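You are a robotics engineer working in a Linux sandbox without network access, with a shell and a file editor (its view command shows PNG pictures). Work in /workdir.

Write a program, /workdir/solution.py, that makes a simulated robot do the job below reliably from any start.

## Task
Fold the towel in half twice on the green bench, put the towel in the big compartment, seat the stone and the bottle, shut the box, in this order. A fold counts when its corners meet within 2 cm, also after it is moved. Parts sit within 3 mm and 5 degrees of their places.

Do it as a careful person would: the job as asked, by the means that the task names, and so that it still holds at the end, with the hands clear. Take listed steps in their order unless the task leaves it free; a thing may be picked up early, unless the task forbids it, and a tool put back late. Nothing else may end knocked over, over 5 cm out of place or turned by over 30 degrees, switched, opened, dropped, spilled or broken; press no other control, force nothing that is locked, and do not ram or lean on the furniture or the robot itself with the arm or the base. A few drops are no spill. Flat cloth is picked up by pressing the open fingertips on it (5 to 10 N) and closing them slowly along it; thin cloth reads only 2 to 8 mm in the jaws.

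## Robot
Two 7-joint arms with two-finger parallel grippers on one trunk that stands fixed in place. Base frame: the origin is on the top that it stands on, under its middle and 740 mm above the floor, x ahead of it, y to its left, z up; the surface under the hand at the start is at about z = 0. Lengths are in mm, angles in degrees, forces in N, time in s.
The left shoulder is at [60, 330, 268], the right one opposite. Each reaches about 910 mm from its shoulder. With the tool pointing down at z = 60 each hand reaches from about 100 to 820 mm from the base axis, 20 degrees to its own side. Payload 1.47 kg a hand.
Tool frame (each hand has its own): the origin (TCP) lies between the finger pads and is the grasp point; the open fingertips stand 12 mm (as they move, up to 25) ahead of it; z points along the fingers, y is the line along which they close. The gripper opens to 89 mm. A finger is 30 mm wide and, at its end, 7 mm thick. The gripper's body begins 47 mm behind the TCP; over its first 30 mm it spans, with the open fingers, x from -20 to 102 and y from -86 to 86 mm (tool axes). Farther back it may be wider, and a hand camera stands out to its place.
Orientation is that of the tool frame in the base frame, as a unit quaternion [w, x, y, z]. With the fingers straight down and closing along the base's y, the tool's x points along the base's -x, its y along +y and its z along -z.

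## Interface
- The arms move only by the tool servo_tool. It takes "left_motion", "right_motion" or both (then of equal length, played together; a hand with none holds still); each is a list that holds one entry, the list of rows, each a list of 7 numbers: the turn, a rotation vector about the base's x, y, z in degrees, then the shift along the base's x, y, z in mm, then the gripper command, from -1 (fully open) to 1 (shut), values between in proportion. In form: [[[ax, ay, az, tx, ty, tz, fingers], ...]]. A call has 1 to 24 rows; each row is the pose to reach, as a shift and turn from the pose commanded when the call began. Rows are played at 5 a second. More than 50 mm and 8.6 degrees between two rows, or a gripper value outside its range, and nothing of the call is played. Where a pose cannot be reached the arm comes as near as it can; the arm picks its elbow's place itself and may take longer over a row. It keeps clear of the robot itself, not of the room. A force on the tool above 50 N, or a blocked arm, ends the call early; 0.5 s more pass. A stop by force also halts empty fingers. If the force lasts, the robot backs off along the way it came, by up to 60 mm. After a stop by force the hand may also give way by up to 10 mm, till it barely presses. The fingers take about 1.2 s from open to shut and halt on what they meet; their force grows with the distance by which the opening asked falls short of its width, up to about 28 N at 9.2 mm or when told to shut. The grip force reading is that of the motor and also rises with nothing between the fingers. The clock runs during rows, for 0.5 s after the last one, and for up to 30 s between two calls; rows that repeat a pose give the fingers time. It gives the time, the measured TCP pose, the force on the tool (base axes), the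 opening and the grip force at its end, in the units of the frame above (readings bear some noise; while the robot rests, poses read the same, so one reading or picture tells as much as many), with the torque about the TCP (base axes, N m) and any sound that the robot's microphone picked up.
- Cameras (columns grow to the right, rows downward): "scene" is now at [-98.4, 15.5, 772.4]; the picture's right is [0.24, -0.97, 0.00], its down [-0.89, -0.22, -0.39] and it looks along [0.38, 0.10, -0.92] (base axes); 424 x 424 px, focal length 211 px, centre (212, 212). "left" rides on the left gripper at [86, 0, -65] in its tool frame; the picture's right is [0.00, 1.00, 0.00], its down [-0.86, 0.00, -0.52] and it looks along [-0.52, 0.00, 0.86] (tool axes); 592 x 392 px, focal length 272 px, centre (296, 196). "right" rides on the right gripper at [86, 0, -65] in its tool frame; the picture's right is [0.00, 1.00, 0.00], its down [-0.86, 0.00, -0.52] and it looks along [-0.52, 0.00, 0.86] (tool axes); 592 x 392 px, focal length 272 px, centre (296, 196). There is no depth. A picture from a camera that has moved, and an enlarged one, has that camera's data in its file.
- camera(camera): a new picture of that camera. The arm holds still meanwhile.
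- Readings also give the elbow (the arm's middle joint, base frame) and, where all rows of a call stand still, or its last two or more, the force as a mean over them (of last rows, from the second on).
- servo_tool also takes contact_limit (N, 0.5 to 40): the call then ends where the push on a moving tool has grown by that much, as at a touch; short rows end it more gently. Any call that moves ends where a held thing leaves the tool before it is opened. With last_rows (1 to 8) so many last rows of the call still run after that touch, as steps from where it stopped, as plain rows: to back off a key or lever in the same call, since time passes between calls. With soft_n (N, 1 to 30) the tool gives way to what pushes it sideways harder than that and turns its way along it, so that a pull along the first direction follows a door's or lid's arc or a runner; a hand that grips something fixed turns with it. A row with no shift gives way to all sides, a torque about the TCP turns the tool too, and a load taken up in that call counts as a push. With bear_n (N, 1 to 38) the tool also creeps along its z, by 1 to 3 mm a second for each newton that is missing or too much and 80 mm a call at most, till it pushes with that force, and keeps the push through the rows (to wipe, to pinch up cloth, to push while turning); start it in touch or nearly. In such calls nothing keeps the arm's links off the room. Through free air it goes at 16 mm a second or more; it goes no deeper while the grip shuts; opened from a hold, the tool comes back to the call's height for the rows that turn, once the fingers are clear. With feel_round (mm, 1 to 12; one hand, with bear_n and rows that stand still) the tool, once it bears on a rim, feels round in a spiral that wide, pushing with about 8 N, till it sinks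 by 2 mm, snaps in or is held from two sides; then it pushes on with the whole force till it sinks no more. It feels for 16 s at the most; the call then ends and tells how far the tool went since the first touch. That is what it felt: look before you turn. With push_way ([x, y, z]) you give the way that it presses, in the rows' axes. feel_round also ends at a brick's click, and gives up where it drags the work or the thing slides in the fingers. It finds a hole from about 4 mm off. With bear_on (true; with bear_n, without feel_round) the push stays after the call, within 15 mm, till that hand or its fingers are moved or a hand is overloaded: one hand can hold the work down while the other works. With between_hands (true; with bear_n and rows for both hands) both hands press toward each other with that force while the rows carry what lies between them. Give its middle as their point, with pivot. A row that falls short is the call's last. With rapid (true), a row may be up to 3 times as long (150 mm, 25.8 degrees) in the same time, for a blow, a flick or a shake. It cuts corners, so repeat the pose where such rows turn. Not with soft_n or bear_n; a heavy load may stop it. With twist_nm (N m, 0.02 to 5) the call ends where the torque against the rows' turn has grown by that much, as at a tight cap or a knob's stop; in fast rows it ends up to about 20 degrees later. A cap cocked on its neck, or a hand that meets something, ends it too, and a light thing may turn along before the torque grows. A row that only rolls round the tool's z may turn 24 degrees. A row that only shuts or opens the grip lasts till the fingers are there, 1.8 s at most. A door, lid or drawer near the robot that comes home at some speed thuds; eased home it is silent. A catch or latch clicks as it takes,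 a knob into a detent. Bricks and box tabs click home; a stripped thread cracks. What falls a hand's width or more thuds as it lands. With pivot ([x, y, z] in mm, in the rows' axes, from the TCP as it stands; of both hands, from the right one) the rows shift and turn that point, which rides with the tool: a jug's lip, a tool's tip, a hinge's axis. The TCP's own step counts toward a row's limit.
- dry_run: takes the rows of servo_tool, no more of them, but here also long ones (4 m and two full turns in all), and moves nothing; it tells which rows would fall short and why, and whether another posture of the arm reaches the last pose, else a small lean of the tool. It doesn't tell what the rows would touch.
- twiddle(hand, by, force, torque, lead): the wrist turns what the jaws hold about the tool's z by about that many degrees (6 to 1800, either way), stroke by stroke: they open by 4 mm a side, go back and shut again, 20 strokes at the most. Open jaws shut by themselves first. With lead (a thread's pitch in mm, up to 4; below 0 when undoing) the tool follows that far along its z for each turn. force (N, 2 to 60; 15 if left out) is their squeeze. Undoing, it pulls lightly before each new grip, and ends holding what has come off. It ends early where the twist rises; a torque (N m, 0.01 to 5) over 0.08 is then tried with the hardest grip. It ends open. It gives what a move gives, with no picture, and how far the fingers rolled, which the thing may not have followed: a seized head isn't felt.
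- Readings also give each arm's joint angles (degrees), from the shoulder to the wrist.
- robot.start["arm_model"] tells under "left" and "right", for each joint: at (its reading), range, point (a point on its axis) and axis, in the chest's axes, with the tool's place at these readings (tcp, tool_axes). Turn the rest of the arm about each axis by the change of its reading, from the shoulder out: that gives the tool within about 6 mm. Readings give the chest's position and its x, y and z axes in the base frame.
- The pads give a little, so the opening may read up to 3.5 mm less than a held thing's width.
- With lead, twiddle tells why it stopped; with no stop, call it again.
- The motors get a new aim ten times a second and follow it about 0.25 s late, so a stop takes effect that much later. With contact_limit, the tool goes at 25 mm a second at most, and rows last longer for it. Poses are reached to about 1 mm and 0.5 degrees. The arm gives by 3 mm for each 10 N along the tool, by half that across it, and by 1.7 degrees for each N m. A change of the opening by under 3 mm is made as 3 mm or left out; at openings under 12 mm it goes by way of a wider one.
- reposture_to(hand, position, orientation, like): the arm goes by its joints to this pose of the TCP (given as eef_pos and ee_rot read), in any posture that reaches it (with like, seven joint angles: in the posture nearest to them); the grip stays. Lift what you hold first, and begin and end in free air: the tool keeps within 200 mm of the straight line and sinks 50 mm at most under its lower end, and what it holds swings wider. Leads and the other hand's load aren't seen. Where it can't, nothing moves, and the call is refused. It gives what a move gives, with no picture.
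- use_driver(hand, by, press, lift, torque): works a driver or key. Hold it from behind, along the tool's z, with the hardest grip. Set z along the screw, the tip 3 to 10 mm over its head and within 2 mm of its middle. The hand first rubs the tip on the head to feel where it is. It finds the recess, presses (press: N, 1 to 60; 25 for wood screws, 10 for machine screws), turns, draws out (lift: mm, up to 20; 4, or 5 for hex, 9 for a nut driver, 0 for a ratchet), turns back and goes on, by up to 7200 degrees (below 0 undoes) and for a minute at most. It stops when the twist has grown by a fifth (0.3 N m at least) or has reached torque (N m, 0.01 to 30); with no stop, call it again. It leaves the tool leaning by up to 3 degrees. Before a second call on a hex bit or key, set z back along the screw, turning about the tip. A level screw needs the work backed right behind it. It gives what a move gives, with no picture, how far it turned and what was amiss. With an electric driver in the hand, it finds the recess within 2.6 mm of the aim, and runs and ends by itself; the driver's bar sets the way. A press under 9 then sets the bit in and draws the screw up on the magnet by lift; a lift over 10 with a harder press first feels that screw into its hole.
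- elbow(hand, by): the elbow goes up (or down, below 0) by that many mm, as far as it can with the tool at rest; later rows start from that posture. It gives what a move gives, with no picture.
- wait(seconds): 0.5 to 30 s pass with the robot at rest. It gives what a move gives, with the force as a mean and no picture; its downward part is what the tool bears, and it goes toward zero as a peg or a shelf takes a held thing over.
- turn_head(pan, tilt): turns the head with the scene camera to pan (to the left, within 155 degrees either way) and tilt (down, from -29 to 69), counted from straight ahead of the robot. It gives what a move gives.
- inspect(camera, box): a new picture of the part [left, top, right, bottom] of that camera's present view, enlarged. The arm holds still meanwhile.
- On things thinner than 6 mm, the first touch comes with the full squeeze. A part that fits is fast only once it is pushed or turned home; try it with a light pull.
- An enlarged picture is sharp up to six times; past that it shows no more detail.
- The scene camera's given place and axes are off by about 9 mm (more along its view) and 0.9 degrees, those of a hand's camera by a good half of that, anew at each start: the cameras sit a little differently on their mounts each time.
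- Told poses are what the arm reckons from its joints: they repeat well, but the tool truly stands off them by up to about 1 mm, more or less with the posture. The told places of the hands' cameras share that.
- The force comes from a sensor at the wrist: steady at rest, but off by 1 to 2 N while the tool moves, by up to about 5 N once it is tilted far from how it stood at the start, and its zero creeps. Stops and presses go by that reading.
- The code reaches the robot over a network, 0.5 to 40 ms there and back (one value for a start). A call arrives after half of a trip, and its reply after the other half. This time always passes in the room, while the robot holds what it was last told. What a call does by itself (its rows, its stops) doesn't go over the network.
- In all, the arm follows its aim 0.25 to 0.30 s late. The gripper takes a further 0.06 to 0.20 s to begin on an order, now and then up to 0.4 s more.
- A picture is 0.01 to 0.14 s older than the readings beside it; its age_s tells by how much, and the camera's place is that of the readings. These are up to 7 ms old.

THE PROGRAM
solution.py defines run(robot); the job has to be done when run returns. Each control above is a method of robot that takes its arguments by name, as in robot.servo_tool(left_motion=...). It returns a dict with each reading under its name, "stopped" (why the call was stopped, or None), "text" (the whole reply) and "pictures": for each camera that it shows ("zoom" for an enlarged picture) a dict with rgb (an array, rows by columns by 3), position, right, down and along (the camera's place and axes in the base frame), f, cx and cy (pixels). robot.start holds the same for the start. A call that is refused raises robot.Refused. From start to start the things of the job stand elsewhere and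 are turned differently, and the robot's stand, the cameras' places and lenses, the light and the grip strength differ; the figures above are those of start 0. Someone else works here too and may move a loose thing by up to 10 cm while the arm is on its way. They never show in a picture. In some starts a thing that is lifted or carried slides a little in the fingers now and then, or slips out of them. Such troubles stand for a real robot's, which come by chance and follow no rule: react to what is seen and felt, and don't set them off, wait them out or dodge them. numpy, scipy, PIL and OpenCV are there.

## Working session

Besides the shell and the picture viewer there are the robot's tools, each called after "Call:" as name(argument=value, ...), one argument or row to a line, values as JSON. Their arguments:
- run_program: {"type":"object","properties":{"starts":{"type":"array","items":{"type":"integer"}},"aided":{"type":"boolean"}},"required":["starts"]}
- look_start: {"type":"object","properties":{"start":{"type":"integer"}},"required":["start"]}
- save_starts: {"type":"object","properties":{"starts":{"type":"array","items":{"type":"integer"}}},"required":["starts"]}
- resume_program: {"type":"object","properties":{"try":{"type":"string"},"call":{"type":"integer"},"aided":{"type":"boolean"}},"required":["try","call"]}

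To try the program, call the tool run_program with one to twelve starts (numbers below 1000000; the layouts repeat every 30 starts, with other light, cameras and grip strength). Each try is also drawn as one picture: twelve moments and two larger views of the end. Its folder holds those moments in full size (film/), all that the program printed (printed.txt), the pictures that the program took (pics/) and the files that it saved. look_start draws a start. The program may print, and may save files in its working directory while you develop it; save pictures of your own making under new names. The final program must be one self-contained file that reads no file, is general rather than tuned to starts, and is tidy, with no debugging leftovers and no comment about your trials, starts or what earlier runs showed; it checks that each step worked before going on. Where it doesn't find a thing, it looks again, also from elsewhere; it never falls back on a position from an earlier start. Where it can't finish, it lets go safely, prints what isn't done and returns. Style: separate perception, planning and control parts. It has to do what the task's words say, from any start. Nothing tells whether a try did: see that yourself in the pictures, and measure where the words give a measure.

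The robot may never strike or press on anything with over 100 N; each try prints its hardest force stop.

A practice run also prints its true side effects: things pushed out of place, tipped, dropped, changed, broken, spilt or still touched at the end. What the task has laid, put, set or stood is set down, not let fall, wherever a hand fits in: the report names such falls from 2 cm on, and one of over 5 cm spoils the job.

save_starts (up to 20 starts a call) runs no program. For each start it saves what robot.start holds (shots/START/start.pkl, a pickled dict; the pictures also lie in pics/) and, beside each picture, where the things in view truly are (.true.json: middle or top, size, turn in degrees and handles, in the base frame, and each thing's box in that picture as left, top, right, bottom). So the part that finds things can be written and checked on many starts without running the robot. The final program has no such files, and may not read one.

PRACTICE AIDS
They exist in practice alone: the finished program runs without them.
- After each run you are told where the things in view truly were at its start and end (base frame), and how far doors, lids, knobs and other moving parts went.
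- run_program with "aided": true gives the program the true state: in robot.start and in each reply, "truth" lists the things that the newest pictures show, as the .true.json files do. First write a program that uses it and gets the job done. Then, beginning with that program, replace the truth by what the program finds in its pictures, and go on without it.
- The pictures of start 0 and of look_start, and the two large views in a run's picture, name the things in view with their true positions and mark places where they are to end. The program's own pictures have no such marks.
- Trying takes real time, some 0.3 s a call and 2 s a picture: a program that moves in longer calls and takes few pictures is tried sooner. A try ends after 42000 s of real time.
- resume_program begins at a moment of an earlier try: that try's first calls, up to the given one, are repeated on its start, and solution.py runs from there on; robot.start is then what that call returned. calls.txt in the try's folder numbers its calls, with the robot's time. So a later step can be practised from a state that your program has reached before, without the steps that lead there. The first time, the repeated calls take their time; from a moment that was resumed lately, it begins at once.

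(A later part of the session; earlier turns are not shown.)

```bash
cd /workdir && cat src/h_control.py
```

```text
# ======================================================================================
# Control
# ======================================================================================

def persist(step, tries):
    """Repeats a step, which looks anew each time, till it goes through."""
    for tries_left in range(tries - 1, -1, -1):
        try:
            return step()
        except Trouble:
            if not tries_left:
                raise


class Arms:
    """Moves the arms and keeps the last readings and the commanded poses."""

    ROWS_PER_CALL = 21

    def __init__(self, robot):
        self.robot = robot
        self.reply = robot.start
        self.aim = {hand: self.pose(hand) for hand in HANDS}
        self.opening = {hand: min(self.width(hand) + 0.1, FULL_OPENING) for hand in HANDS}
        self.refused = []

    def pose(self, hand):
        w, x, y, z = self.reply[f"{hand}_ee_rot"]
        return Pose(np.array(self.reply[f"{hand}_eef_pos"], float), Rotation.from_quat([x, y, z, w]).as_matrix())

    def joints(self, hand):
        return np.array(self.reply[f"{hand}_joint angles"], float) * JOINT_SIGNS[hand]

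    def width(self, hand):
        return float(self.reply[f"{hand}_grip_width"])

    def holds_cloth(self, hand):
        return self.opening[hand] < 1 and self.width(hand) > 0.8

    def force(self, hand):
        return np.array(self.reply[f"{hand}_wrist_force"], float)

    def _rows(self, hand, poses, openings):
        """The rows for these poses; a hand that has fallen behind catches up over several of them."""
        aim, last, rows = self.aim[hand], self.aim[hand], []
        for pose, opening in zip(poses, openings):
            shift, swing = pose.point - last.point, turn_vector(pose.axes @ last.axes.T)
            part = 1 / max(1.0, norm(shift) / 49.0, norm(swing) / 8.5)
            last = Pose(last.point + part * shift, turn_matrix(part * swing) @ last.axes)
            rows.append([*turn_vector(last.axes @ aim.axes.T), *(last.point - aim.point), np.clip(1 - 2 * opening / FULL_OPENING, -1, 1)])
        return [np.array(rows).tolist()]

    def play(self, paths, openings=None, lenient=False, **options):
        """Plays a list of poses for each given hand. Returns whether a touch that was asked for ended it.

        With `lenient` the hands go on when something leaves their fingers or they fall a little short of a pose.
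        """
        count = max(len(path) for path in paths.values())
        paths = {hand: list(path) + [path[-1]] * (count - len(path)) for hand, path in paths.items()}
        grips = {hand: np.broadcast_to((openings or self.opening)[hand], count) for hand in paths}
        first = 0
        while first < count:
            part = slice(first, min(first + self.ROWS_PER_CALL, count))
            motions = {f"{hand}_motion": self._rows(hand, paths[hand][part], grips[hand][part]) for hand in paths}
            try:
                self.reply = self.robot.servo_tool(**motions, **options)
            except self.robot.Refused as refusal:
                raise Trouble(f"a move was refused: {refusal}")
            stopped = self.reply["stopped"] or ""
            hitch = re.search(r"row (\d+).*left the tool", stopped) if stopped else re.search(r"out of reach.*?row (\d+)", self.reply["text"])
            first = min(first + max(int(hitch[1]), 1), part.stop) if hitch else part.stop
            for hand in paths:
                self.opening[hand] = float(grips[hand][first - 1])
                lost = stopped or hitch or "bear_n" in options or "soft_n" in options
                self.aim[hand] = self.pose(hand) if lost else paths[hand][first - 1]
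            if "as much as was asked" in stopped or "feel_round" in options:
                return True
            near = all(norm(self.pose(hand).point - paths[hand][first - 1].point) < (80 if stopped else 30) for hand in paths)
            if (stopped or hitch) and not (lenient and hitch and near):
                raise Trouble(stopped or "out of reach")
        return False

    def move(self, goals, step=45.0, settle=0, **options):
        """Takes the given hands on straight ways to their goals, all arriving together."""
        count = max(len(straight(self.aim[hand], goal, step)) for hand, goal in goals.items())
        return self.play({hand: straight(self.aim[hand], goal, count=count) + [goal] * settle
                          for hand, goal in goals.items()}, **options)

    def shift(self, hand, shift, **options):
        return self.move({hand: self.aim[hand].shifted(shift)}, **options)

    def settle(self, hand, goal):
        """Moves to `goal` and takes up what the arm falls short of it."""
        self.move({hand: goal}, settle=1)
        pose = self.pose(hand)
        self.move({hand: Pose(2 * goal.point - pose.point, goal.axes @ pose.axes.T @ goal.axes)}, settle=1)

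    def grip(self, openings, rows=1):
        ramps = {hand: np.linspace(self.opening[hand], opening, rows + 1)[1:] for hand, opening in openings.items()}
        self.play({hand: [self.aim[hand]] * rows for hand in openings}, ramps, lenient=True)

    def open(self, hand):
        if self.opening[hand] < FULL_OPENING - 0.5:
            self.grip({hand: FULL_OPENING})

    def lead(self, hand, route, **options):
        """Leads the tool along the way that it takes as the arm goes through these postures."""
        legs = [np.linspace(start, goal, int(norm(goal - start) / 7) + 2)[1:] for start, goal in zip([self.joints(hand), *route], route)]
        self.play({hand: [arm_chain(hand, joints)[2] for joints in np.concatenate([*legs, [route[-1]] * 2])]}, **options)

    def reposture(self, hand, joints):
        pose = arm_chain(hand, joints)[2]
        x, y, z, w = Rotation.from_matrix(pose.axes).as_quat()
        try:
            self.reply = self.robot.reposture_to(hand=hand, position=pose.point.tolist(), orientation=[w, x, y, z],
                                                 like=(joints * JOINT_SIGNS[hand]).tolist())
        except self.robot.Refused:
            self.refused.append((hand, joints))
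            self.lead(hand, [joints])
            self.refused.pop()
        arrived = norm(self.pose(hand).point - pose.point) < 4.0
        self.aim[hand] = pose if arrived else self.pose(hand)
        if self.reply["stopped"] or not arrived:
            raise Trouble(self.reply["stopped"] or "the arm did not reach its posture")

    def raise_elbow(self, hand):
        with contextlib.suppress(self.robot.Refused):
            self.reply = self.robot.elbow(hand=hand, by=200.0)

    def wait(self, seconds):
        self.reply = self.robot.wait(seconds=seconds)


class Eyes:
    """Takes the pictures and learns how the cameras sit on their mounts."""

    def __init__(self, arms):
        self.arms = arms
        self.mounts = {name: [] for name in (*HANDS, "scene")}
        self.last = {}

    def _view(self, name, picture):
        mount = np.median(self.mounts[name], axis=0) if self.mounts[name] else np.zeros(6)
        return View(picture, mount, self.last[name].bench_tint if name in self.last else None)

    def look(self, name):
        view = self._view(name, self.arms.robot.camera(camera=name)["pictures"][name])
        if name in HANDS and self.arms.width(name) > FULL_OPENING - 1 and len(self.mounts[name]) < 7:
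            mount = hand_camera_mount(view, self.arms.pose(name), self.arms.width(name))
            if mount is not None:
                self.mounts[name].append(mount)
                view = view.mounted(np.median(self.mounts[name], axis=0))
        self.last[name] = view
        return view

    def turn_head(self, pan, tilt):
        self.arms.reply = self.arms.robot.turn_head(pan=float(pan), tilt=tilt)
        return self.look("scene")

    def enlarge(self, name, points):
        """A new picture of that part of a camera's last view in which these points lie."""
        whole = self.last[name]
        pixels, size = whole.project(points), np.array(whole.rgb.shape[1::-1])
        sides = size * min((np.ptp(pixels, axis=0) / size).max(), 1.0)
        first = ((pixels.min(0) + pixels.max(0) - sides) / 2).clip(0, size - sides)
        box = [int(value) for value in (*first, *(first + sides))]
        return self._view(name, self.arms.robot.inspect(camera=name, box=box)["pictures"]["zoom"])


class Workplace:
    """Keeps what is known about the bench and takes the hands safely about it."""

    def __init__(self, robot):
        self.arms = Arms(robot)
        self.eyes = Eyes(self.arms)
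        self.bench = self.wall = self.edges = self.towel = None
        self.things = {}

    @property
    def room(self):
        prisms = {name: thing.prism for name, thing in self.things.items()}
        if self.towel is not None:
            prisms["towel"] = self.towel.prism
        point, normal = self.wall
        return Room(self.bench, [(point + normal * (20.0 if self.eyes.mounts["scene"] else 50.0), normal)], prisms,
                    self.arms.refused)

    def _route(self, hand, joints, load=None):
        arms = self.arms
        room = self.room.without(load.name) if load else self.room
        points = arms.pose(hand).inward(load.skin) if load else None

        def gap_of(postures):
            return posture_gap(hand, postures, room, arms.joints(other(hand)), arms.width(hand), points)

        route = find_route(hand, arms.joints(hand), joints, gap_of, room)
        if route is None:
            arms.refused.append((hand, joints))
            raise Trouble(f"no clear way for the {hand} arm")
        return route

    def go(self, hand, joints, load=None):
        if abs(self.arms.joints(hand)[2]) > 45:
            self.arms.raise_elbow(hand)
        if np.abs(joints - self.arms.joints(hand)).max() > 1.0:
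            for posture in self._route(hand, joints, load):
                self.arms.reposture(hand, posture)

    @staticmethod
    def _posture(hand, pose):
        joints = upright_posture(hand, pose)
        if joint_slack(joints) < 0:
            raise Trouble(f"the {hand} arm cannot take that pose")
        return joints

    def travel(self, hand, pose, load=None):
        self.go(hand, self._posture(hand, pose), load)

    def steer(self, hand, pose):
        """Like `travel`, but slowly and with the tool led all along its way."""
        self.arms.lead(hand, self._route(hand, self._posture(hand, pose)), lenient=True)

    def rise(self, *hands):
        """Takes the hands up from the bench, round whatever part of the robot is over them."""
        for _ in range(3):
            low = {hand: self.arms.aim[hand].at(125.0) for hand in hands if self.arms.aim[hand].point[2] < 115.0}
            try:
                return low and self.arms.move(low)
            except Trouble:
                for hand in low:
                    self._give_way(hand)

    def rest(self, *hands):
        """Takes the hands out of the way; where one is in the other's way, it parts them first."""
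        self.rise(*hands)
        order = sorted(hands, key=lambda hand: norm(self.arms.aim[hand].point - SHOULDER[hand]))
        for tries_left in range(5, -1, -1):
            try:
                for hand in order:
                    self.go(hand, resting_posture(hand))
                return
            except Trouble:
                self.arms.refused[:] = [(arm, joints) for arm, joints in self.arms.refused if (joints != resting_posture(arm)).any()]
                if not tries_left:
                    raise
                (self._give_way if tries_left % 3 else self._unwind)(hand)
                order = [other(hand), hand]

    def _unwind(self, hand):
        """Leaves it to the arm to find its way out of a twisted posture."""
        swing = heading(self.arms.aim[hand].point - SHOULDER[hand])
        for radius, wrist in itertools.product((400.0, 300.0), (self.arms.joints(hand)[6] / 2, 0.0)):
            joints = tucked_posture(hand, swing, radius, 300.0, wrist)
            if posture_margin(hand, joints, self.room) > 0:
                with contextlib.suppress(Trouble):
                    return self.arms.reposture(hand, joints)

    def _give_way(self, hand):
        """Rights a hand and shifts it a little, the way that gives its arm the most room."""
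        arms, aim = self.arms, self.arms.aim[hand]
        axes = turn_matrix(35 * np.cross(UP, aim.axes[:, 2])) @ aim.axes
        goals = [Pose(aim.point + 40 * unit(way), axes) for way in itertools.product((-1, 0, 1), (-1, 0, 1), (0, 1))]
        postures = np.array([follow(hand, arms.joints(hand), [goal])[0] for goal in goals])
        margins = np.minimum(arm_margin(hand, postures, self.room.without("towel").with_open_box(), arms.width(hand)),
                             arms_gap({hand: postures, other(hand): arms.joints(other(hand))}) - 33)
        with contextlib.suppress(Trouble):
            arms.move({hand: goals[margins.argmax()]}, step=15.0, lenient=True)

    def _aim_camera(self, target, distance, avoid=None):
        """Points a hand's camera at a target from well away from the point `avoid`. Returns the hand, or None."""
        for hand in sorted(HANDS * 2, key=lambda hand: abs(norm(target - SHOULDER[hand]) - 480)):
            joints = looking_posture(hand, target, distance, self.room, self.arms.joints(hand), avoid)
            if joints is not None:
                self.rest(other(hand))
                self.rise(hand)
                with contextlib.suppress(Trouble):
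                    self.go(hand, joints)
                    self.arms.open(hand)
                    return hand
        self.rest(*HANDS)
        self.overlook()
        return None

    def overlook(self):
        return self.eyes.turn_head(self.bench.centre[1] / 15 if self.bench else 0.0, 62.0)

    def look_at(self, target, distance=340.0, avoid=None):
        hand = self._aim_camera(target, distance, avoid)
        return self.eyes.look(hand) if hand else self.eyes.enlarge("scene", target + drum(200, 0, 40))

    def scan(self, points, distance):
        """Three enlarged pictures of some points from a row of places, and then one of all that is round them."""
        arms, target = self.arms, (points.min(0) + points.max(0)) / 2
        hand = self._aim_camera(target, distance) or self._aim_camera(target, 400.0)
        if hand is None:
            raise Trouble("no hand gets a look at the towel")
        whole, start = self.eyes.look(hand), arms.aim[hand]
        shifts = np.linspace(-0.38, 0.38, 11)[:, None] * distance * start.axes[:, 1]
        ends = []
        for way in (shifts[5::-1], shifts[5:]):
            postures = follow(hand, arms.joints(hand), [start.shifted(shift) for shift in way])
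            gaps = posture_gap(hand, postures, self.room, arms.joints(other(hand)))
            ends.append(way[np.cumprod(np.minimum(posture_margin(hand, postures, self.room), gaps - 10)[1:] > 0).sum()])
        views = []
        for shift in np.linspace(*ends, 3)[[0, 2, 1]]:
            arms.move({hand: start.shifted(shift)}, settle=2, lenient=True)
            views.append(self.eyes.enlarge(hand, points - shift))
        return views + [whole]

    def _note(self, views, names):
        """Notes where the views show the named things."""
        found = [find_thing(view, name, self.bench) for view in views for name in names]
        for thing, _ in sorted(found, key=lambda match: -match[1]):
            if thing and thing.name not in self.things and all(
                    known.prism.distance(thing.centre) > 0 for known in self.things.values()):
                self.things[thing.name] = turn_insert_ahead(views, thing) if thing.name == "box" else thing

    def search(self, names, looks):
        """Looks for things anew: with the head, then with the hands wherever the bare bench has not been seen."""
        for name in names:
            self.things.pop(name, None)
        self.rest(*HANDS)
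        self.overlook()
        views = overview = [self.eyes.enlarge("scene", at_height(self.bench.outward((along, 0.0)), 0.0) + drum(330, 0, 40))
                            for along in (-290.0, 0.0, 290.0)]
        unseen = replace(self.bench, size=np.subtract(self.bench.size, 60)).lattice(20)
        for looks_left in range(looks, -1, -1):
            self._note(views, [name for name in names if name not in self.things])
            for view in views:
                points = at_height(unseen, 0.0)
                unseen = unseen[(view.sample(view.material("bench"), view.project(points)) < 0.5) | (view.pixel_size(points) > 2.4)]
            hidden = unseen[self.room.without("towel").clearance(unseen) > 12]
            if set(names) <= set(self.things) or not len(hidden) or not looks_left:
                break
            near = norm(hidden[:, None] - hidden) < 130
            spot = hidden[near[near.sum(1).argmax()]].mean(0)
            views = [self.look_at(at_height(spot, 0.0))]
            unseen = unseen[norm(unseen - spot) > 110]
        return overview

    def measure(self, name):
        """Looks at a thing from near by; searches the bench, the box and the lid if it is not where it was."""
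        if name not in self.things or not self.look_round(self.things[name]):
            last = self.things.get(name)
            self.search([name], 10)
            guesses = [self.things[name]] if name in self.things else []
            guesses += [Thing(name, standing(prism.centre, last.yaw if last else 0.0))
                        for prism in self.room.without(name, "stone", "bottle").prisms.values()]
            if not any(self.look_round(guess) for guess in guesses):
                raise Trouble(f"the {name} was not found")
        return self.things[name]

    def look_round(self, guess):
        """Looks for a thing near a guess, from two sides if need be. Returns whether it is found."""
        name, target = guess.name, at_height(guess.centre, 20.0)
        distance = 340.0 if name in ("box", "lid") else 270.0
        views = []
        for _ in range(2):
            views.append(self.look_at(target, distance, views[0].pose.point if views else None))
            if self.recognise(views[-1], guess):
                return True
        thing = name != "box" and locate_roughly(views, name, guess.centre, guess.yaw)
        if thing:
            self.things[name] = thing
        return bool(thing)

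    def recognise(self, view, guess):
        """Notes where a view shows a thing lying on the bare bench near a guess. Returns whether it does."""
        name = guess.name
        thing, support = fit_thing([view], name, (*guess.centre, guess.yaw), standing if guess.upright else lying)
        if support < 0.6 or not looks_right(view, thing):
            thing, _ = find_thing(view, name, disc(guess.centre, 250.0))
        others = self.room.without(name, "towel", "stone", "bottle").prisms.values() if name != "box" else ()
        if thing is None or any(prism.distance(thing.prism.lattice(20)).min() < -6 for prism in others):
            return False
        self.things[name] = turn_insert_ahead([view], thing, guess.yaw) if name == "box" else thing
        return True

    def _spot_towel(self):
        """Roughly where the towel is, as the head sees it, or else a hand from over the box or the bench."""
        self.rest(*HANDS)
        spots = [self.things["box"].centre, *(self.bench.outward((along, 0.0)) for along in (0.0, -380.0, 380.0))]
        for view in itertools.chain([self.overlook()], (self.look_at(at_height(spot, 0.0), 500.0) for spot in spots)):
            with contextlib.suppress(Trouble):
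                return Towel([view], self.bench).prism.centre
        raise Trouble("the towel is not on the bench")

    def find_towel(self, near=None):
        """Looks at the towel till nearly all of its outline has been seen against the bench, and then scans it."""
        near, views = self._spot_towel() if near is None else near, []
        for _ in range(3):
            views.append(self.look_at(at_height(near, 0.0), 500.0, views[-1].pose.point if views else None))
            self.towel = Towel(views, self.bench)
            if (~self.towel.free).sum() < 60:
                break
            near = (self.towel.prism.centre + self.towel.outline[~self.towel.free].mean(0)) / 2
        self._note(views, [name for name in SEATS if name not in self.things])
        rim = self.towel.outline + 25 * unit(self.towel.outline - self.towel.prism.centre)
        distance = np.clip(1.15 * norm(np.array(self.towel.prism.size)), 360.0, 500.0)
        self.towel = Towel(self.scan(at_height(rim, 5.0), distance) + views * (len(views) > 1), self.bench)
        return self.towel

    def _learn_mount(self, hand):
        """Shows a hand's camera its open fingers before one background after another. Returns the views."""
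        self.arms.open(hand)
        views = []
        for wrist in (0.0, 100.0, -100.0, 50.0, -50.0):
            if min(len(self.eyes.mounts[hand]), len(views)) < 3:
                self.go(hand, np.r_[resting_posture(hand)[:6], wrist])
                views.append(self.eyes.look(hand))
        self.rest(hand)
        return views

    def survey(self):
        self.bench, self.wall = find_bench(self.overlook())
        self.rest(*HANDS)
        side_views = [view for hand in HANDS for view in self._learn_mount(hand)]
        self.bench, self.wall = find_bench(self.overlook())
        overview = self.search(["box", "lid"], 5)
        self.eyes.mounts["scene"] = [scene_camera_mount(overview, [self.measure("lid"), self.measure("box")])]
        self.eyes.last["scene"] = self.eyes.last["scene"].mounted(self.eyes.mounts["scene"][0])
        self.bench, self.wall = find_bench(self.eyes.last["scene"])
        self.edges = open_edges(side_views, self.bench, self.wall)
        self.search(["stone", "bottle"], 5)
```

```bash
cd /workdir && ls runs/214_start216 | head -60; ls runs/214_start216/pics | head -40; cat dev/t36.py
```

```text
calls.txt
film
film.png
log.txt
pics
printed.txt
solution.py
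v1002.pkl
v1005.pkl
v1009.pkl
v1012.pkl
v1016.pkl
v1018.pkl
v1022.pkl
v1024.pkl
v1026.pkl
v1029.pkl
v1031.pkl
v1034.pkl
v1035.pkl
v1036.pkl
v1037.pkl
v1039.pkl
v1042.pkl
v1046.pkl
v1049.pkl
v1053.pkl
v1055.pkl
v1059.pkl
v1061.pkl
v1063.pkl
v1066.pkl
v1068.pkl
v1070.pkl
v1072.pkl
v1075.pkl
v1080.pkl
v1083.pkl
v1091.pkl
v1092.pkl
v1093.pkl
v1094.pkl
v1097.pkl
v1100.pkl
v1103.pkl
v1106.pkl
v1109.pkl
v1113.pkl
v1115.pkl
v1119.pkl
v1121.pkl
v1123.pkl
v1126.pkl
v1128.pkl
v1131.pkl
v1132.pkl
v1133.pkl
v1134.pkl
v1136.pkl
v1139.pkl
1001_right.json
1001_right.png
1005_right.json
1005_right.png
1009_right.json
1009_right.png
1012_left.json
1012_left.png
1014_left.json
1014_left.png
1018_right.json
1018_right.png
1021_left.json
1021_left.png
1025_right.json
1025_right.png
1027_right.json
1027_right.png
1029_right.json
1029_right.png
1032_right.json
1032_right.png
1034_right.json
1034_right.png
1036_right.json
1036_right.png
1037_right.json
1037_right.png
1040_right.json
1040_right.png
1046_right.json
1046_right.png
1049_right.json
1049_right.png
1057_scene.json
1057_scene.png
1058_zoom.json
1058_zoom.png
1059_zoom.json
1059_zoom.png
import sys,glob,pickle,numpy as np
# moves of the rigid things, by the truth in the pictures
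last={}
for f in sorted(glob.glob(f'/workdir/runs/{sys.argv[1]}/v*.pkl'),key=lambda f:int(f.split('/v')[-1][:-4])):
    n=int(f.split('/v')[-1][:-4])
    if not int(sys.argv[2])<=n<=int(sys.argv[3]): continue
    d=pickle.load(open(f,'rb'))
    for t in d['truth'] or []:
        k={'cleaning kit box':'box','kit box lid':'lid','oilstone':'stone','dropper bottle':'bottle'}.get(t['name'])
        if k:
            v=np.r_[t['centre'],t['yaw'],t['tilt']]
            if k not in last or np.abs(v-last[k])[[0,1,2,4]].max()>4: print(n,k,*v.round().astype(int),*[f'{h[0]}{w:.0f}' for h,(p,a,w) in d['tool'].items() if np.linalg.norm(p-v[:3])<60],end='; '); last[k]=v
print()
```

```bash
cd /workdir && ls runs/214_start216/v*.pkl | sed 's/.*\/v//; s/.pkl//' | sort -n | awk '$1<640' | tr '\n' ' '; python3 dev/t36.py 214_start216 800 1700; cat dev/vs.py; N=4 H=260 python3 dev/vs.py 214_start216 472 483 488 496 498 504
```

```text
393 395 398 399 400 401 403 406 411 414 418 420 424 426 428 431 433 440 447 449 452 457 460 463 472 476 479 483 488 496 498 501 504 506 509 510 511 512 514 517 521 524 528 530 534 536 538 541 543 546 547 548 549 551 554 558 561 565 567 571 573 575 578 580 582 584 587 589 600 602 606 611 617 620 622 627 632 635 801 box 203 96 31 -162 0; 801 stone 194 0 21 -162 0; 801 lid 364 -608 20 91 0; 866 stone 424 -406 96 -162 0 r75; 874 stone 424 -406 13 -162 0; 882 lid 67 -656 130 91 0 r30; 890 lid 68 -657 20 91 0; 988 lid 386 -623 130 91 0 r30; 996 lid 385 -624 20 91 0; 1083 lid 88 -653 129 91 0 r30; 1091 lid 88 -654 20 91 0; 1181 lid 383 -625 130 91 0 r30; 1189 lid 385 -624 20 91 0; 1276 lid 88 -654 130 92 0 r30; 1284 lid 88 -655 20 92 0; 1381 lid 382 -606 130 91 0 r30; 1390 lid 383 -605 20 91 0; 1488 lid 91 -658 20 83 0; 1581 lid 404 -624 130 98 0 r30; 1589 lid 406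 -623 20 98 0; 
from views import *
ims=[]
for c in sys.argv[2:]:
    v=load(f'/workdir/runs/{sys.argv[1]}/v{int(c):03d}.pkl'); im=v.rgb.astype(np.uint8); h=int(os.environ.get('H',260)); im=cv2.resize(im,(im.shape[1]*h//im.shape[0],h),interpolation=cv2.INTER_AREA); cv2.putText(im,c,(4,14),0,.5,(255,255,0)); ims.append(im)
save(ims,int(os.environ.get('N',4)))
```

```bash
cd /workdir && N=3 H=260 python3 dev/vs.py 214_start216 472 483 488 496 498 504 && ls -la dev/m.png
```

```text
-rw-r--r-- 1 agent agent 758035 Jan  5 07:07 dev/m.png
```

View /workdir/dev/m.png

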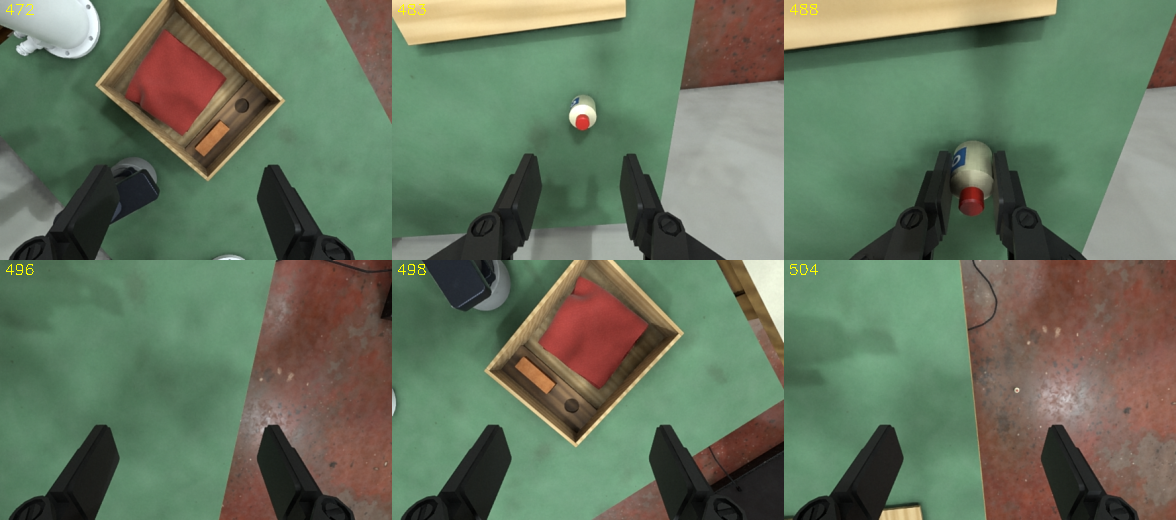

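```bash
cd /workdir && cat dev/hooks.py | head -80; cat dev/views.py | head -40; ls runs | tail -60 | tr '\n' ' '; df -h . | tail -1
```

```text
def KK(): return np.array(_S['truth']['towel']['own_corners'], float)
def tw(tag, frame=None):
    t = _S['truth'].get('towel')
    if t:
        K = KK(); D = np.sort(norm(K[:, None] - K)[np.triu_indices(4, 1)]).round().astype(int).tolist()
        L = K if frame is None else np.c_[Rect(frame[:2], frame[2], (0, 0)).inward(K), K[:, 2]]
        note('TOWEL', tag, 'top', int(t['top_z']), str(L.round().astype(int).tolist()).replace(' ', ''), D[1], D[5])
        return D
def keep(place, stroke=None, station=None, **more):
    pickle.dump(dict(bench=vars(place.bench), wall=place.wall, things={n: vars(t.pose) for n, t in place.things.items()}, mounts=place.eyes.mounts, edges=place.edges, opening=place.arms.opening, stroke=stroke and (vars(stroke), station), **more), open(f"s{_S['calls']:03d}.pkl", 'wb'))
def restore(robot, path):
    d = pickle.load(open('/workdir/runs/' + path, 'rb')); _S['calls'] = int(path[-7:-4])
    place = _S['place'] = Workplace(Spy(robot))
    place.bench, place.wall = Rect(**d['bench']), d['wall']
    place.things = {n: Thing(n, Pose(**p)) for n, p in d['things'].items()}
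    place.eyes.mounts = d['mounts']; place.arms.opening.update(d.get('opening', {}))
    for t in robot.start.get('truth') or []: _S['truth'][t['name']] = t
    n = place.wall[1]; back, *ends, front = sorted(place.bench.sides(10.), key=lambda f: f[:, :2].mean(0) @ n)
    place.edges = d.get('edges', np.r_[front, max(ends, key=lambda f: f[0, :2] @ -left_of(n))])
    return place, d
def folder_of(robot, path):
    place, d = restore(robot, path); f = Folder(place, Packer(place))
    if d.get('stroke'): f.stroke, f.station = Stroke(**d['stroke'][0]), d['stroke'][1]; f.stroke = next((s for s in (HALVE, SPREAD) if s == f.stroke), f.stroke)
    f.middle = None if f.station is None else f.stroke.middle(f.station)
    return f
def stash(f, course, grips): keep(f.place, stance=[vars(j) for j in course.stance], grips=grips, meeting=vars(_S['meeting']), station_=course.station); note('HALVE', course.stance, course.station, course.cost)
FILM = []; NCOL = 7; PEEK = True
def film(im, tag):
    h, w = im.shape[:2]; im = cv2.resize((255 * (np.asarray(im)[:, (w - h) // 2:][:, :h] / 255) ** .8).astype(np.uint8), (256, 256), interpolation=cv2.INTER_AREA)
    cv2.putText(im, tag, (4, 14), 0, 0.5, (255, 255, 0)); FILM.append(im); ims = FILM + [0 * im] * (-len(FILM) % NCOL)
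    cv2.imwrite('strip.png', np.vstack([np.hstack(ims[i:i + NCOL]) for i in range(0, len(ims), NCOL)])[..., ::-1]); cv2.imwrite(f'f{len(FILM):02d}_{tag.split()[0]}.png', im[..., ::-1])
def snap(hand, box, tag): film(list(_S['place'].arms.robot.inspect(camera=hand, box=box)['pictures'].values())[0]['rgb'], tag)
def scene_at(p, r, tag): film(_S['place'].eyes.enlarge('scene', p + drum(r, -r / 2, r / 2)).rgb, tag)
def peek(tag, m):
    _S['meeting'] = m
    if not PEEK: return
    arms = _S['place'].arms; h = m.holder if tag in ('taken', 'hang') else m.runner
    if tag == 'offer': snap(m.holder, [186, 110, 406, 330], tag)
    elif tag == 'ran': scene_at(arms.pose(h).point, 80, tag)
    else: snap(h, [176, 130, 416, 370], tag)
    if 'towel' in _S['truth']: t = arms.pose(h); K = KK(); i = norm(K - t.point).argmin(); note('PEEK', tag, i, t.inward(K[i]) - [0, 0, 24.5])
def peek2(tag, f):
    if not PEEK: return
    if tag in ('hang',): f.place.overlook(); scene_at(at_height(f.state[:, :2].mean(0), f.state[0, 3] * .6), 220, 'two')
    else:
        for h in f.hands: snap(h, [100, 0, 492, 392], f'{tag} {h}')
def pick(robot, cases):
    n = robot.start['time']
    return min(cases, key=lambda c: abs(float([l for l in open('/workdir/runs/' + c[:-8] + 'calls.txt') if l.startswith(str(int(c[-7:-4])) + ' ')][0].split()[1]) - n))
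def turn_no(n):
    import os
    return int(os.getcwd().split('runs/')[-1][:3]) % n
from truth import *
import pickle,glob,sys,os
np.set_printoptions(precision=2,suppress=True,linewidth=200)
def load(f):
    d=pickle.load(open(f,'rb')); v=View(d['pic'],d['mount']); v.d=d
    v.truth={t['name']:t for t in d['truth'] or []}
    v.tool={h:Pose(np.array(p),np.array(a)) for h,(p,a,w) in d['tool'].items()}; v.width={h:w for h,(p,a,w) in d['tool'].items()}
    v.cam=d['cam']; v.file=f
    return v
def run_views(r):
    return [load(f) for f in sorted(glob.glob(f'/workdir/runs/{r}/v*.pkl'))]
def true_thing(v,n):
    t=v.truth.get(NAMES[n])
    return t and Thing(n,standing(t['centre'],t['yaw'],t['centre'][2]-t['size'][2]/2))
def save(ims,cols=3,out='/workdir/dev/m.png'):
    h=max(i.shape[0] for i in ims); w=max(i.shape[1] for i in ims)
    ims=[np.pad(i,((0,h-i.shape[0]),(0,w-i.shape[1]),(0,0))) for i in ims]
    while len(ims)%cols: ims.append(np.zeros_like(ims[0]))
    cv2.imwrite(out,np.vstack([np.hstack(ims[i:i+cols]) for i in range(0,len(ims),cols)])[...,::-1])
193_start13 193_start14 193_start18 193_start2 193_start3 193_start5 193_start6 193_start9 194_start13 195_start13 196_start3 197_start0 197_start1 197_start12 197_start13 197_start14 197_start18 197_start2 197_start3 197_start4 197_start5 197_start7 197_start9 198_start1 199_start1 200_start1 201_start1 202_start1 203_start1 204_start1 205_start180 205_start181 205_start182 205_start185 205_start186 205_start188 205_start190 205_start191 205_start193 205_start195 205_start196 205_start197 206_start186 207_start186 208_start213 208_start214 208_start216 208_start217 208_start219 208_start221 208_start223 208_start226 208_start228 208_start229 209_start223 210_start228 211_start223 212_start229 213_start221 214_start216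 /dev/vda        252G   16G   66G  20% /
```

```bash
cd /workdir && cat src/e_arm.py
```

```text
# ======================================================================================
# Planning: the arms and the room
# ======================================================================================

JOINT_SIGNS = {"left": np.array([-1, 1, -1, 1, -1, 1, -1]), "right": np.ones(7)}
JOINT_LOW = np.array([-175, -116, -175, -3, -175, -95, -175])
JOINT_HIGH = np.array([175, 118, 175, 170, 175, 178, 175])
LINKS = np.array([[0, 0, 0], [0, 0, 0], [52.5, 0, 293], [-77.5, 0, 342.5], [0, 0, 0], [-76, 0, 97], [0, 0, 150]])
# Spheres round the links: joint, place in that joint's axes, radius.
ARM_SPHERES = [(1, (0, 55, 0), 55), (1, (0, -55, 0), 55), (1, (0, 0, 100), 80), (1, (0, 0, 200), 58),
               (2, (52, 50, 293), 50), (2, (52, -50, 293), 50), (2, (15, 0, 260), 58),
               (3, (-77, 0, 60), 58), (3, (-77, 0, 150), 48), (3, (-77, 0, 240), 55),
               (5, (0, 35, 0), 44), (5, (0, -35, 0), 44), (5, (-76, 0, 0), 42), (5, (-76, 0, 60), 42),
               (6, (0, 14, 30), 40), (6, (0, -14, 30), 40), (6, (0, 25, 76), 29), (6, (0, -25, 76), 29),
               (6, (-86, 0, 85), 22), (6, (42, 0, 53), 22), (6, (0, 0, 125), 20), (6, (0, 0, 158), 17)]
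SPHERE_JOINTS = np.array([sphere[0] for sphere in ARM_SPHERES])
SPHERE_PLACES = np.array([sphere[1] for sphere in ARM_SPHERES], float)
SPHERE_RADII = np.array([sphere[2] for sphere in ARM_SPHERES], float)
WRIST_SPHERES = slice(9, 16)
# The fixed parts of the robot, as upright or leaning rods: foot, head, radius.
POSTS = [((60, 330, 0), (60, 330, 268), 50), ((60, -330, 0), (60, -330, 268), 50),
         ((0, 0, 0), (0, 0, 30), 46), ((0, 0, 60), (-162, 0, 730), 24)]


def gripper_points(opening):
    """Points on the skin of the fingers, their linkage, the gripper's body and its camera, in tool axes."""
    tip, half = tip_length(opening), opening / 2
    side = [(14, half + 6, tip), (15, half + 12.5, tip - 10), (15, half + 12.5, tip - 28), (15, half + 15, tip - 45),
            (12, half + 30, tip - 54), (12, 50 + 0.4 * opening, -38), (26, 50, -47), (26, 0, -47)]
    points = [(x * sx, y * sy, z) for x, y, z in side for sx in (-1, 0, 1) for sy in (-1, 1)]
    points += [(x, y, -49) for x in (70, 102) for y in (-16, 16)]
    return np.stack([np.stack(np.broadcast_arrays(*point, tip)[:3], -1) for point in points], -2)


def arm_chain(hand, joints):
    """Origins and axes of the seven joints, and the tool's pose, for any array of postures."""
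    joints = np.asarray(joints, float)
    origin, frame = np.broadcast_to(SHOULDER[hand], joints.shape[:-1] + (3,)), np.eye(3)
    origins, frames = [], []
    for index in range(7):
        frame = frame @ turn(2 - index % 2, joints[..., index])
        origins.append(origin)
        frames.append(frame)
        origin = origin + frame @ LINKS[index]
    return np.stack(origins, -2), np.stack(frames, -3), Pose(origin, frame * [-1, -1, 1])


def arm_spheres(hand, joints):
    origins, frames, _ = arm_chain(hand, joints)
    return origins[..., SPHERE_JOINTS, :] + (frames[..., SPHERE_JOINTS, :, :] @ SPHERE_PLACES[..., None])[..., 0]


def upright_posture(hand, pose):
    """Joint angles with the elbow straight up for any array of poses; NaN where the arm is too short."""
    point = np.asarray(pose.point, float)
    ahead = np.broadcast_to(pose.axes[..., 2], point.shape)
    flange = point - 247.0 * ahead - SHOULDER[hand]
    upper, lower = norm(LINKS[2]), norm(LINKS[3])
    forearm = outward = unit(flange * [1, 1, 0])
    with np.errstate(invalid="ignore"):
        for last in [False] * 13 + [True]:
            offset = unit(forearm - ahead * (forearm * ahead).sum(-1, keepdims=True))
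            wrist = flange - offset * np.where((offset * outward).sum(-1, keepdims=True) > -0.3, 76.0, -76.0)
            span = norm(wrist)
            cosines = np.stack([(upper ** 2 + span ** 2 - lower ** 2) / (2 * upper * span),
                                (lower ** 2 + span ** 2 - upper ** 2) / (2 * lower * span)])
            bends = np.degrees(np.arccos(cosines if last else cosines.clip(-1, 1)))
            slope = np.degrees(np.arctan2(norm(wrist[..., :2]), wrist[..., 2]))
            swing, lift, reach = heading(wrist), slope - bends[0] - 10.16, slope + bends[1] + 12.75
            frame = turn(2, swing) @ turn(1, reach)
            forearm = frame[..., 2]
        rest = np.swapaxes(frame, -1, -2) @ (pose.axes * [-1, -1, 1])
        bent = np.sign((offset * (flange - wrist)).sum(-1, keepdims=True))
        joints = np.stack([swing, lift, 0 * swing, reach - lift, heading(bent * rest[..., 2]),
                           bent[..., 0] * np.degrees(np.arccos(rest[..., 2, 2].clip(-1, 1))),
                           heading(bent * rest[..., 2, :] * [-1, 1, 1])], -1)
        return np.where(norm(arm_chain(hand, joints)[2].point - point)[..., None] < 1.0, joints, np.nan)


def follow(hand, joints, poses):
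    """The postures that the arm goes through along rows: it moves its joints as little as it can."""
    joints, postures = np.array(joints, float), []
    for pose in poses:
        for _ in range(3):
            origins, frames, tool = arm_chain(hand, joints)
            axes = np.array([frames[index][:, 2 - index % 2] for index in range(7)])
            jacobian = np.vstack([np.cross(axes, tool.point - origins).T / 1000, axes.T])
            error = np.r_[(pose.point - tool.point) / 1000, np.radians(turn_vector(pose.axes @ tool.axes.T))]
            step = jacobian.T @ np.linalg.solve(jacobian @ jacobian.T + 1e-5 * np.eye(6), error)
            joints = joints + np.degrees(step.clip(-0.3, 0.3))
        reached = norm(arm_chain(hand, joints)[2].point - pose.point) < 3.0
        postures.append(joints if reached else joints * np.nan)
    return np.array(postures)


def joint_slack(joints):
    return np.nan_to_num(np.minimum(joints - JOINT_LOW, JOINT_HIGH - joints).min(-1), nan=-90.0)


def arms_gap(joints):
    left, right = (arm_spheres(hand, joints[hand]) for hand in HANDS)
    squares = (left ** 2).sum(-1)[..., None] + (right ** 2).sum(-1)[..., None, :] - 2 * left @ np.swapaxes(right, -1, -2)
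    gaps = np.sqrt(np.abs(squares)) - (SPHERE_RADII[:, None] + SPHERE_RADII)
    return np.nan_to_num(gaps.min((-1, -2)), nan=-99.0)


def room_gap(hand, joints, walls):
    """Least distance of the arm from the walls (point, inward normal) and from the robot's fixed parts."""
    spheres = arm_spheres(hand, joints)
    gaps = [((spheres[..., :2] - point) @ normal - SPHERE_RADII).min(-1) for point, normal in walls]
    for foot, head, radius in POSTS:
        rod = np.subtract(head, foot)
        own = norm(np.subtract(head, SHOULDER[hand])) < 1
        chosen = SPHERE_JOINTS >= 5 if own else SPHERE_JOINTS >= 0
        offsets = spheres[..., chosen, :] - foot
        along = (offsets @ rod / (rod @ rod)).clip(0, 1)[..., None]
        gaps.append((norm(offsets - along * rod) - radius - SPHERE_RADII[chosen]).min(-1))
    return np.nan_to_num(np.min(gaps, axis=0), nan=-99.0)


def reach_slack(joints):
    """How much farther the arm could stretch."""
    return np.nan_to_num(649.0 * (1 - np.cos(np.radians(joints[..., 3] - 22.9) / 2)) - 3.0, nan=-99.0)


def things_gap(pose, local_points, prisms):
    """Least distance from the prisms of points that ride with the tool."""
    points = pose.point[..., None, :] + local_points @ np.swapaxes(pose.axes, -1, -2)
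    gap = np.full(points.shape[:-2], 999.0)
    for prism in prisms:
        gap = np.minimum(gap, np.maximum(prism.distance(points), points[..., 2] - prism.height).min(-1))
    return np.nan_to_num(gap, nan=-99.0)


def straight(start, goal, step=45.0, count=None):
    """Poses on the straight way from `start` (left out) to `goal`."""
    shift, twist = goal.point - start.point, turn_vector(goal.axes @ start.axes.T)
    count = count or int(max(1, np.ceil(norm(shift) / step), np.ceil(norm(twist) / 8.0)))
    return [Pose(start.point + shift * part, turn_matrix(twist * part) @ start.axes)
            for part in np.arange(1, count + 1) / count]
```

```bash
cd /workdir && cat > dev/t38.py <<'EOF'
import sys,glob,pickle,re,numpy as np
# where slipped things ended, against where the hand lost them (the aim of the next look)
K={'kit box lid':'lid','oilstone':'stone','dropper bottle':'bottle'}
for log in sorted(glob.glob('/workdir/runs/*/log.txt')):
    run=log.split('/')[-2]
    slips=[int(m[1]) for m in re.finditer(r'\[(\d+) \d+s\] STOP reposture_to.*left the tool',open(log).read())]
    fs=sorted((int(f.split('/v')[-1][:-4]),f) for f in glob.glob(f'/workdir/runs/{run}/v*.pkl'))
    for s in slips:
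        b=[f for n,f in fs if n<s]; a=[f for n,f in fs if n>s]
        if not b or not a: continue
        d=pickle.load(open(b[-1],'rb'))
        held=[K[t['name']] for t in d['truth'] or [] if t['name'] in K and any(np.linalg.norm(p-np.array(t['centre']))<45 for p,_,w in d['tool'].values())]
        if not held: continue
        d=pickle.load(open(a[0],'rb'))
        if d['cam'] not in d['tool']: continue
        p,ax,w=d['tool'][d['cam']]; ax=np.array(ax); u=np.array([-.34,0,.94]); u/=np.linalg.norm(u)
        lost=np.array(p)+ax@(np.array([86,0,-65.])+(340 if held[0]=='lid' else 270)*u)
        for f in a[:40]:
            t=[t for t in pickle.load(open(f,'rb'))['truth'] or [] if K.get(t['name'])==held[0]]
            if t: print(run,s,held[0],lost[:2].round(),np.round(t[0]['centre']),'tilt',round(t[0]['tilt']),'went',round(np.linalg.norm(lost[:2]-t[0]['centre'][:2]))); break
EOF
python3 dev/t38.py
```

```text
037_start1 37 stone [  99. -124.] [  76. -127.   13.] tilt 0 went 23
037_start11 77 stone [  88. -125.] [  88. -137.   13.] tilt 0 went 12
113_start1 380 bottle [ 94. -24.] [ 95. -24.  23.] tilt 0 went 1
115_start19 60 bottle [ 517. -378.] [ 513. -319.   14.] tilt 90 went 59
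193_start1 68 lid [ 300. -184.] [ 479. -451.   20.] tilt 0 went 321
197_start1 319 stone [ -63. -167.] [426.  10.  13.] tilt 0 went 520
197_start1 469 stone [436. -71.] [425. -48.  13.] tilt 0 went 25
197_start1 485 stone [ 341. -222.] [ 522. -333.   13.] tilt 0 went 212
197_start12 109 stone [ 436. -299.] [ 469. -561.   13.] tilt 90 went 264
197_start12 240 stone [ 321. -677.] [ 354. -665.   13.] tilt 90 went 35
197_start12 539 lid [ 366. -542.] [ 299. -590.   20.] tilt 0 went 82
197_start7 487 bottle [388. -83.] [332. -48.  14.] tilt 90 went 66
197_start7 534 bottle [272. -46.] [136. -28.  14.] tilt 90 went 137
197_start7 618 bottle [268. -11.] [282. -75.  14.] tilt 90 went 65
205_start181 506 stone [ 401. -443.] [ 459. -391.   13.] tilt 90 went 78
205_start195 258 lid [ 182. -631.] [ 231. -614.   20.] tilt 0 went 51
205_start197 513 lid [252. 562.] [320. 542.  20.] tilt 0 went 71
205_start197 742 stone [361.  59.] [362.  70.  13.] tilt 0 went 12
208_start216 386 stone [ 395. -548.] [ 356. -597.   24.] tilt 90 went 63
208_start221 68 lid [309. 167.] [306. 156.  20.] tilt 0 went 12
208_start221 646 stone [331. -36.] [346. -23.  13.] tilt 0 went 20
208_start221 813 stone [451. -74.] [455. -71.  13.] tilt 0 went 5
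208_start221 831 stone [379. -55.] [397. -64.  13.] tilt 0 went 20
208_start223 73 stone [266. 317.] [462. -75.  13.] tilt 90 went 438
208_start228 190 bottle [ 451. -464.] [ 442. -463.   23.] tilt 0 went 9
208_start229 459 lid [ 24. 232.] [336.  21.  20.] tilt 0 went 377
208_start229 863 lid [ 22. 233.] [432. -69.  20.] tilt 0 went 509
208_start229 1012 lid [ 22. 233.] [309. -71.  20.] tilt 0 went 418
214_start216 442 stone [ 529. -272.] [ 515. -393.   13.] tilt 0 went 122
214_start216 491 bottle [ 444. -152.] [ 789. -427. -717.] tilt 0 went 441
214_start216 1483 lid [  86. -656.] [  91. -658.   20.] tilt 0 went 5
```

```bash
cd /workdir && cat dev/ed.py && cat dev/r3.py && cat dev/e75.py dev/tail.py dev/cloth.py | cut -c1-260; cat dev/off.py
```

```text
def sub(path, old, new):
    path='/workdir/src/'+path if '/' not in path else path
    s=open(path).read(); assert s.count(old)==1, (path, old[:60], s.count(old)); open(path,'w').write(s.replace(old,new))
def between(path, start, end, new):
    path='/workdir/src/'+path if '/' not in path else path
    s=open(path).read(); assert s.count(start)==1,(path,start,s.count(start)); i=s.index(start); j=s.index(end,i+1) if end else len(s)
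    open(path,'w').write(s[:i]+new+s[j:])
def when(run_, call): return float([l for l in open(f'/workdir/runs/{run_}/calls.txt') if l.startswith(f'{call} ')][0].split()[1])
def case(robot, cases): return min(cases, key=lambda c: abs(when(c[0].split('/')[0], c[1]) - robot.start['time']))
CASES = [('208_start223/s365.pkl', 365, 'fold'), ('208_start228/s334.pkl', 334, 'fold'), ('208_start223/s430.pkl', 430, 'fold'),
         ('208_start229/s298.pkl', 357, 'parts'), ('208_start221/s527.pkl', 612, 'parts'), ('208_start216/s314.pkl', 391, 'parts')]
def run(robot):
    path, call, what = case(robot, CASES); f = folder_of(robot, path); _S['calls'] = call
    try:
        if what == 'fold':
            first = f.stroke
            for _ in range(4):
                persist(lambda: f.make(f.find_holds()), 3)
                if f.stroke != first: break
        else:
            f.arms.opening = {h: min(f.arms.width(h) + .1, 89.) for h in HANDS}
            for n in SEATS: persist(lambda: f.packer.seat(n), 12)
    except Trouble as t: print('FAIL', t)
    print(*HIST, *[l[l.index('TOWEL') + 6:] for l in open('log.txt') if re.search('TOWEL (bitten|landed)', l)], sep='|')
LIMIT = 3600
import sys, time, pickle, traceback, functools
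np.set_printoptions(precision=1, suppress=True, linewidth=220)
_S = dict(t0=time.time(), truth={}, n=0, place=None, calls=0)
def note(*a):
    p = _S['place']
    with open('log.txt', 'a') as f: print(f"[{_S['calls']} {p.arms.reply['time'] if p else 0:.0f}s]", *[round(float(x), 2) if isinstance(x, (float, np.floating)) else x for x in a], file=f)
class Spy:
    def __init__(s, r): s.r = r; s.start = r.start; s.Refused = r.Refused
    def __getattr__(s, k):
        def call(**kw):
            _S['calls'] += 1
            out = getattr(s.r, k)(**kw)
            for t in out.get('truth') or []: _S['truth'][t['name']] = t
            if out['stopped'] and 'as much as' not in out['stopped']: note('STOP', k, out['stopped'].split(';')[0], *[p.arms.joints(h).round() if 0 else np.array(out[h + '_joint angles']) * JOINT_SIGNS[h] for h in HANDS if 'left the tool' not in out['stopped']
            for l in out['text'].split('\n'):
                if 'sound' in l or 'thud' in l or 'heard' in l or 'reach' in l: note('TEXT', l.replace('approached as far as the arm can: ', ''), *[np.array(out[h + '_joint angles']) * JOINT_SIGNS[h] for h in HANDS if 'reach' in l])
            if k in ('camera', 'inspect'):
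                p = _S['place']; pic = list(out['pictures'].values())[0]; m = p.eyes.mounts[kw['camera']]
                pickle.dump(dict(pic=pic, cam=kw['camera'], mount=np.median(m, 0) if m else np.zeros(6), truth=out.get('truth'), tool={h: (p.arms.pose(h).point, p.arms.pose(h).axes, p.arms.width(h)) for h in HANDS}), open(f"v{_S['calls']:03d}.pkl", 'wb'))
                pk = _S.get('packer')
                if pk and pk.name and out.get('truth'):
                    t = [t for t in out['truth'] if t['name'] == NAMES[pk.name]]
                    if t:
                        t = t[0]; c = pk.held.pose.outward([0, 0, t['size'][2] / 2])
                        note('INHAND', pk.name, (np.array(t['centre']) - c) @ p.arms.pose(pk.hand).axes, 'yaw', 0 if pk.name == 'bottle' else wrap(t['yaw'] - pk.held.yaw, 180), 'tilt', t['tilt'], 'w', p.arms.width(pk.hand))
            return out
        return call
NAMES = {'box': 'cleaning kit box', 'lid': 'kit box lid', 'stone': 'oilstone', 'bottle': 'dropper bottle'}
def brief(x):
    if isinstance(x, Thing): return f"{x.name}@{x.pose.point} {x.yaw:.1f}{'' if x.upright else ' lying'}"
    if isinstance(x, Carry): return f"carry {x.hand} to {x.goal.point} worth {x.worth:.0f}"
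    if isinstance(x, (tuple, list)): return '(' + ','.join(brief(y) for y in x) + ')'
    if isinstance(x, (float, np.floating)): return f'{x:.2f}'
    if isinstance(x, (str, int, bool, np.bool_, np.ndarray)) or x is None: return str(x)
    return '.'
def trace(owner, name):
    f = owner[name] if isinstance(owner, dict) else getattr(owner, name)
    @functools.wraps(f)
    def g(*a, **k):
        t = time.process_time(); out = f(*a, **k); note(name, *[x for x in a if isinstance(x, str)], '->', brief(out), f'cpu {time.process_time()-t:.1f}'); return out
    owner.__setitem__(name, g) if isinstance(owner, dict) else setattr(owner, name, g)
def _init(s, *a):
    Exception.__init__(s, *a); note('TROUBLE', *a); _S.setdefault('troubles', []).append(str(a[0])[:60])
Trouble.__init__ = _init
_view0 = Eyes._view
def _view1(s, *a): v = _view0(s, *a); v.call = _S['calls']; return v
Eyes._view = _view1
HIST = []; LIMIT = 2400
_w0 = Workplace.__init__
def _w1(s, robot): _w0(s, robot if isinstance(robot, Spy) else Spy(robot)); _S['place'] = s
Workplace.__init__ = _w1
def _init(s, *a): Exception.__init__(s, *a); note('TROUBLE', *a); HIST.append('!' + str(a[0]).replace('the ', '').replace('towel', 'T')[:26])
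Trouble.__init__ = _init
_find0, _make0, _seat0 = Folder.find_holds, Folder.make, Packer.seat
def _find1(f):
    holds = _find0(f); stroke, station = f.stroke, f.station
    keep(f.place, stroke, station, views=[v.call for v in f.place.towel.views])
    D = tw('seen ' + (stroke.kind if stroke else ''), None if station is None else (placed(station, stroke.length) if stroke.kind == 'flip' else station))
    if D and HIST and HIST[-1] == 'halve': HIST.append(D[1] if stroke is HALVE else D[5])
    if time.time() - _S['t0'] > LIMIT: raise TimeoutError
    return holds
_laid0, _slide0, _in0 = Folder._laid, Folder._slide, Folder.check_inside
def _laid1(f, stroke, station): _laid0(f, stroke, station); HIST.append(stroke.kind)
def _slide1(f, c): _slide0(f, c); c.sequel or HIST.append('shift')
def _in1(f): _in0(f); HIST.append(('in' if f.stowed else 'OUT') + str((tw('inside') or [0])[-1]))
Folder._laid, Folder._slide, Folder.check_inside, _make1 = _laid1, _slide1, _in1, _make0
def hedge(c, old):
    t = _S['truth'].get('green bench'); j = c.stance[0]
    note('SCOOP', c.stroke.kind, c.stroke.side, j, c.carry[0], c.lay[-1], c.brink - old, t and Rect(np.array(t['top'][:2]), t['yaw'], (1190, 690)).distance(c.brink))
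    HIST.append(f"{j.hand[0]}{'L' * (j.lean > 0)}{c.carry[0][0, 4]:.0f}/{c.lay[-1][0, 4]:.0f}")
def _seat1(p, name): _seat0(p, name); HIST.append(name)
Folder.find_holds, Folder.make, Packer.seat = _find1, _make1, _seat1
_run0 = run
def run(robot):
    try: _run0(robot)
    except TimeoutError: pass
    except Exception: note(traceback.format_exc()); print(traceback.format_exc()[-300:])
    print(*[str(k) + (f'*{n}' if (n := len(list(g))) > 1 else '') for k, g in itertools.groupby(HIST)][:45], (tw('end') or [0])[-1], round((time.time() - _S['t0']) / 60), 'min', sep='|')
def hfelt(stack):
    D = tw('felt', stack); HIST.append(f"{D[5] if D else ''}~{_S['feel']:.2f}")
def hslide(f, force):
    h = f.hands[0]; note('SLIDE', force, f.arms.pose(h).point, f.arms.force(h), f.arms.width(h))
from views import *
def room_of(path):
    d=pickle.load(open('/workdir/runs/'+path,'rb')); things={n:Thing(n,Pose(**p)) for n,p in d['things'].items()}
    p,n=d['wall']; return Room(Rect(**d['bench']),[(p+20*n,n)],{k:t.prism for k,t in things.items()},[]),things
```

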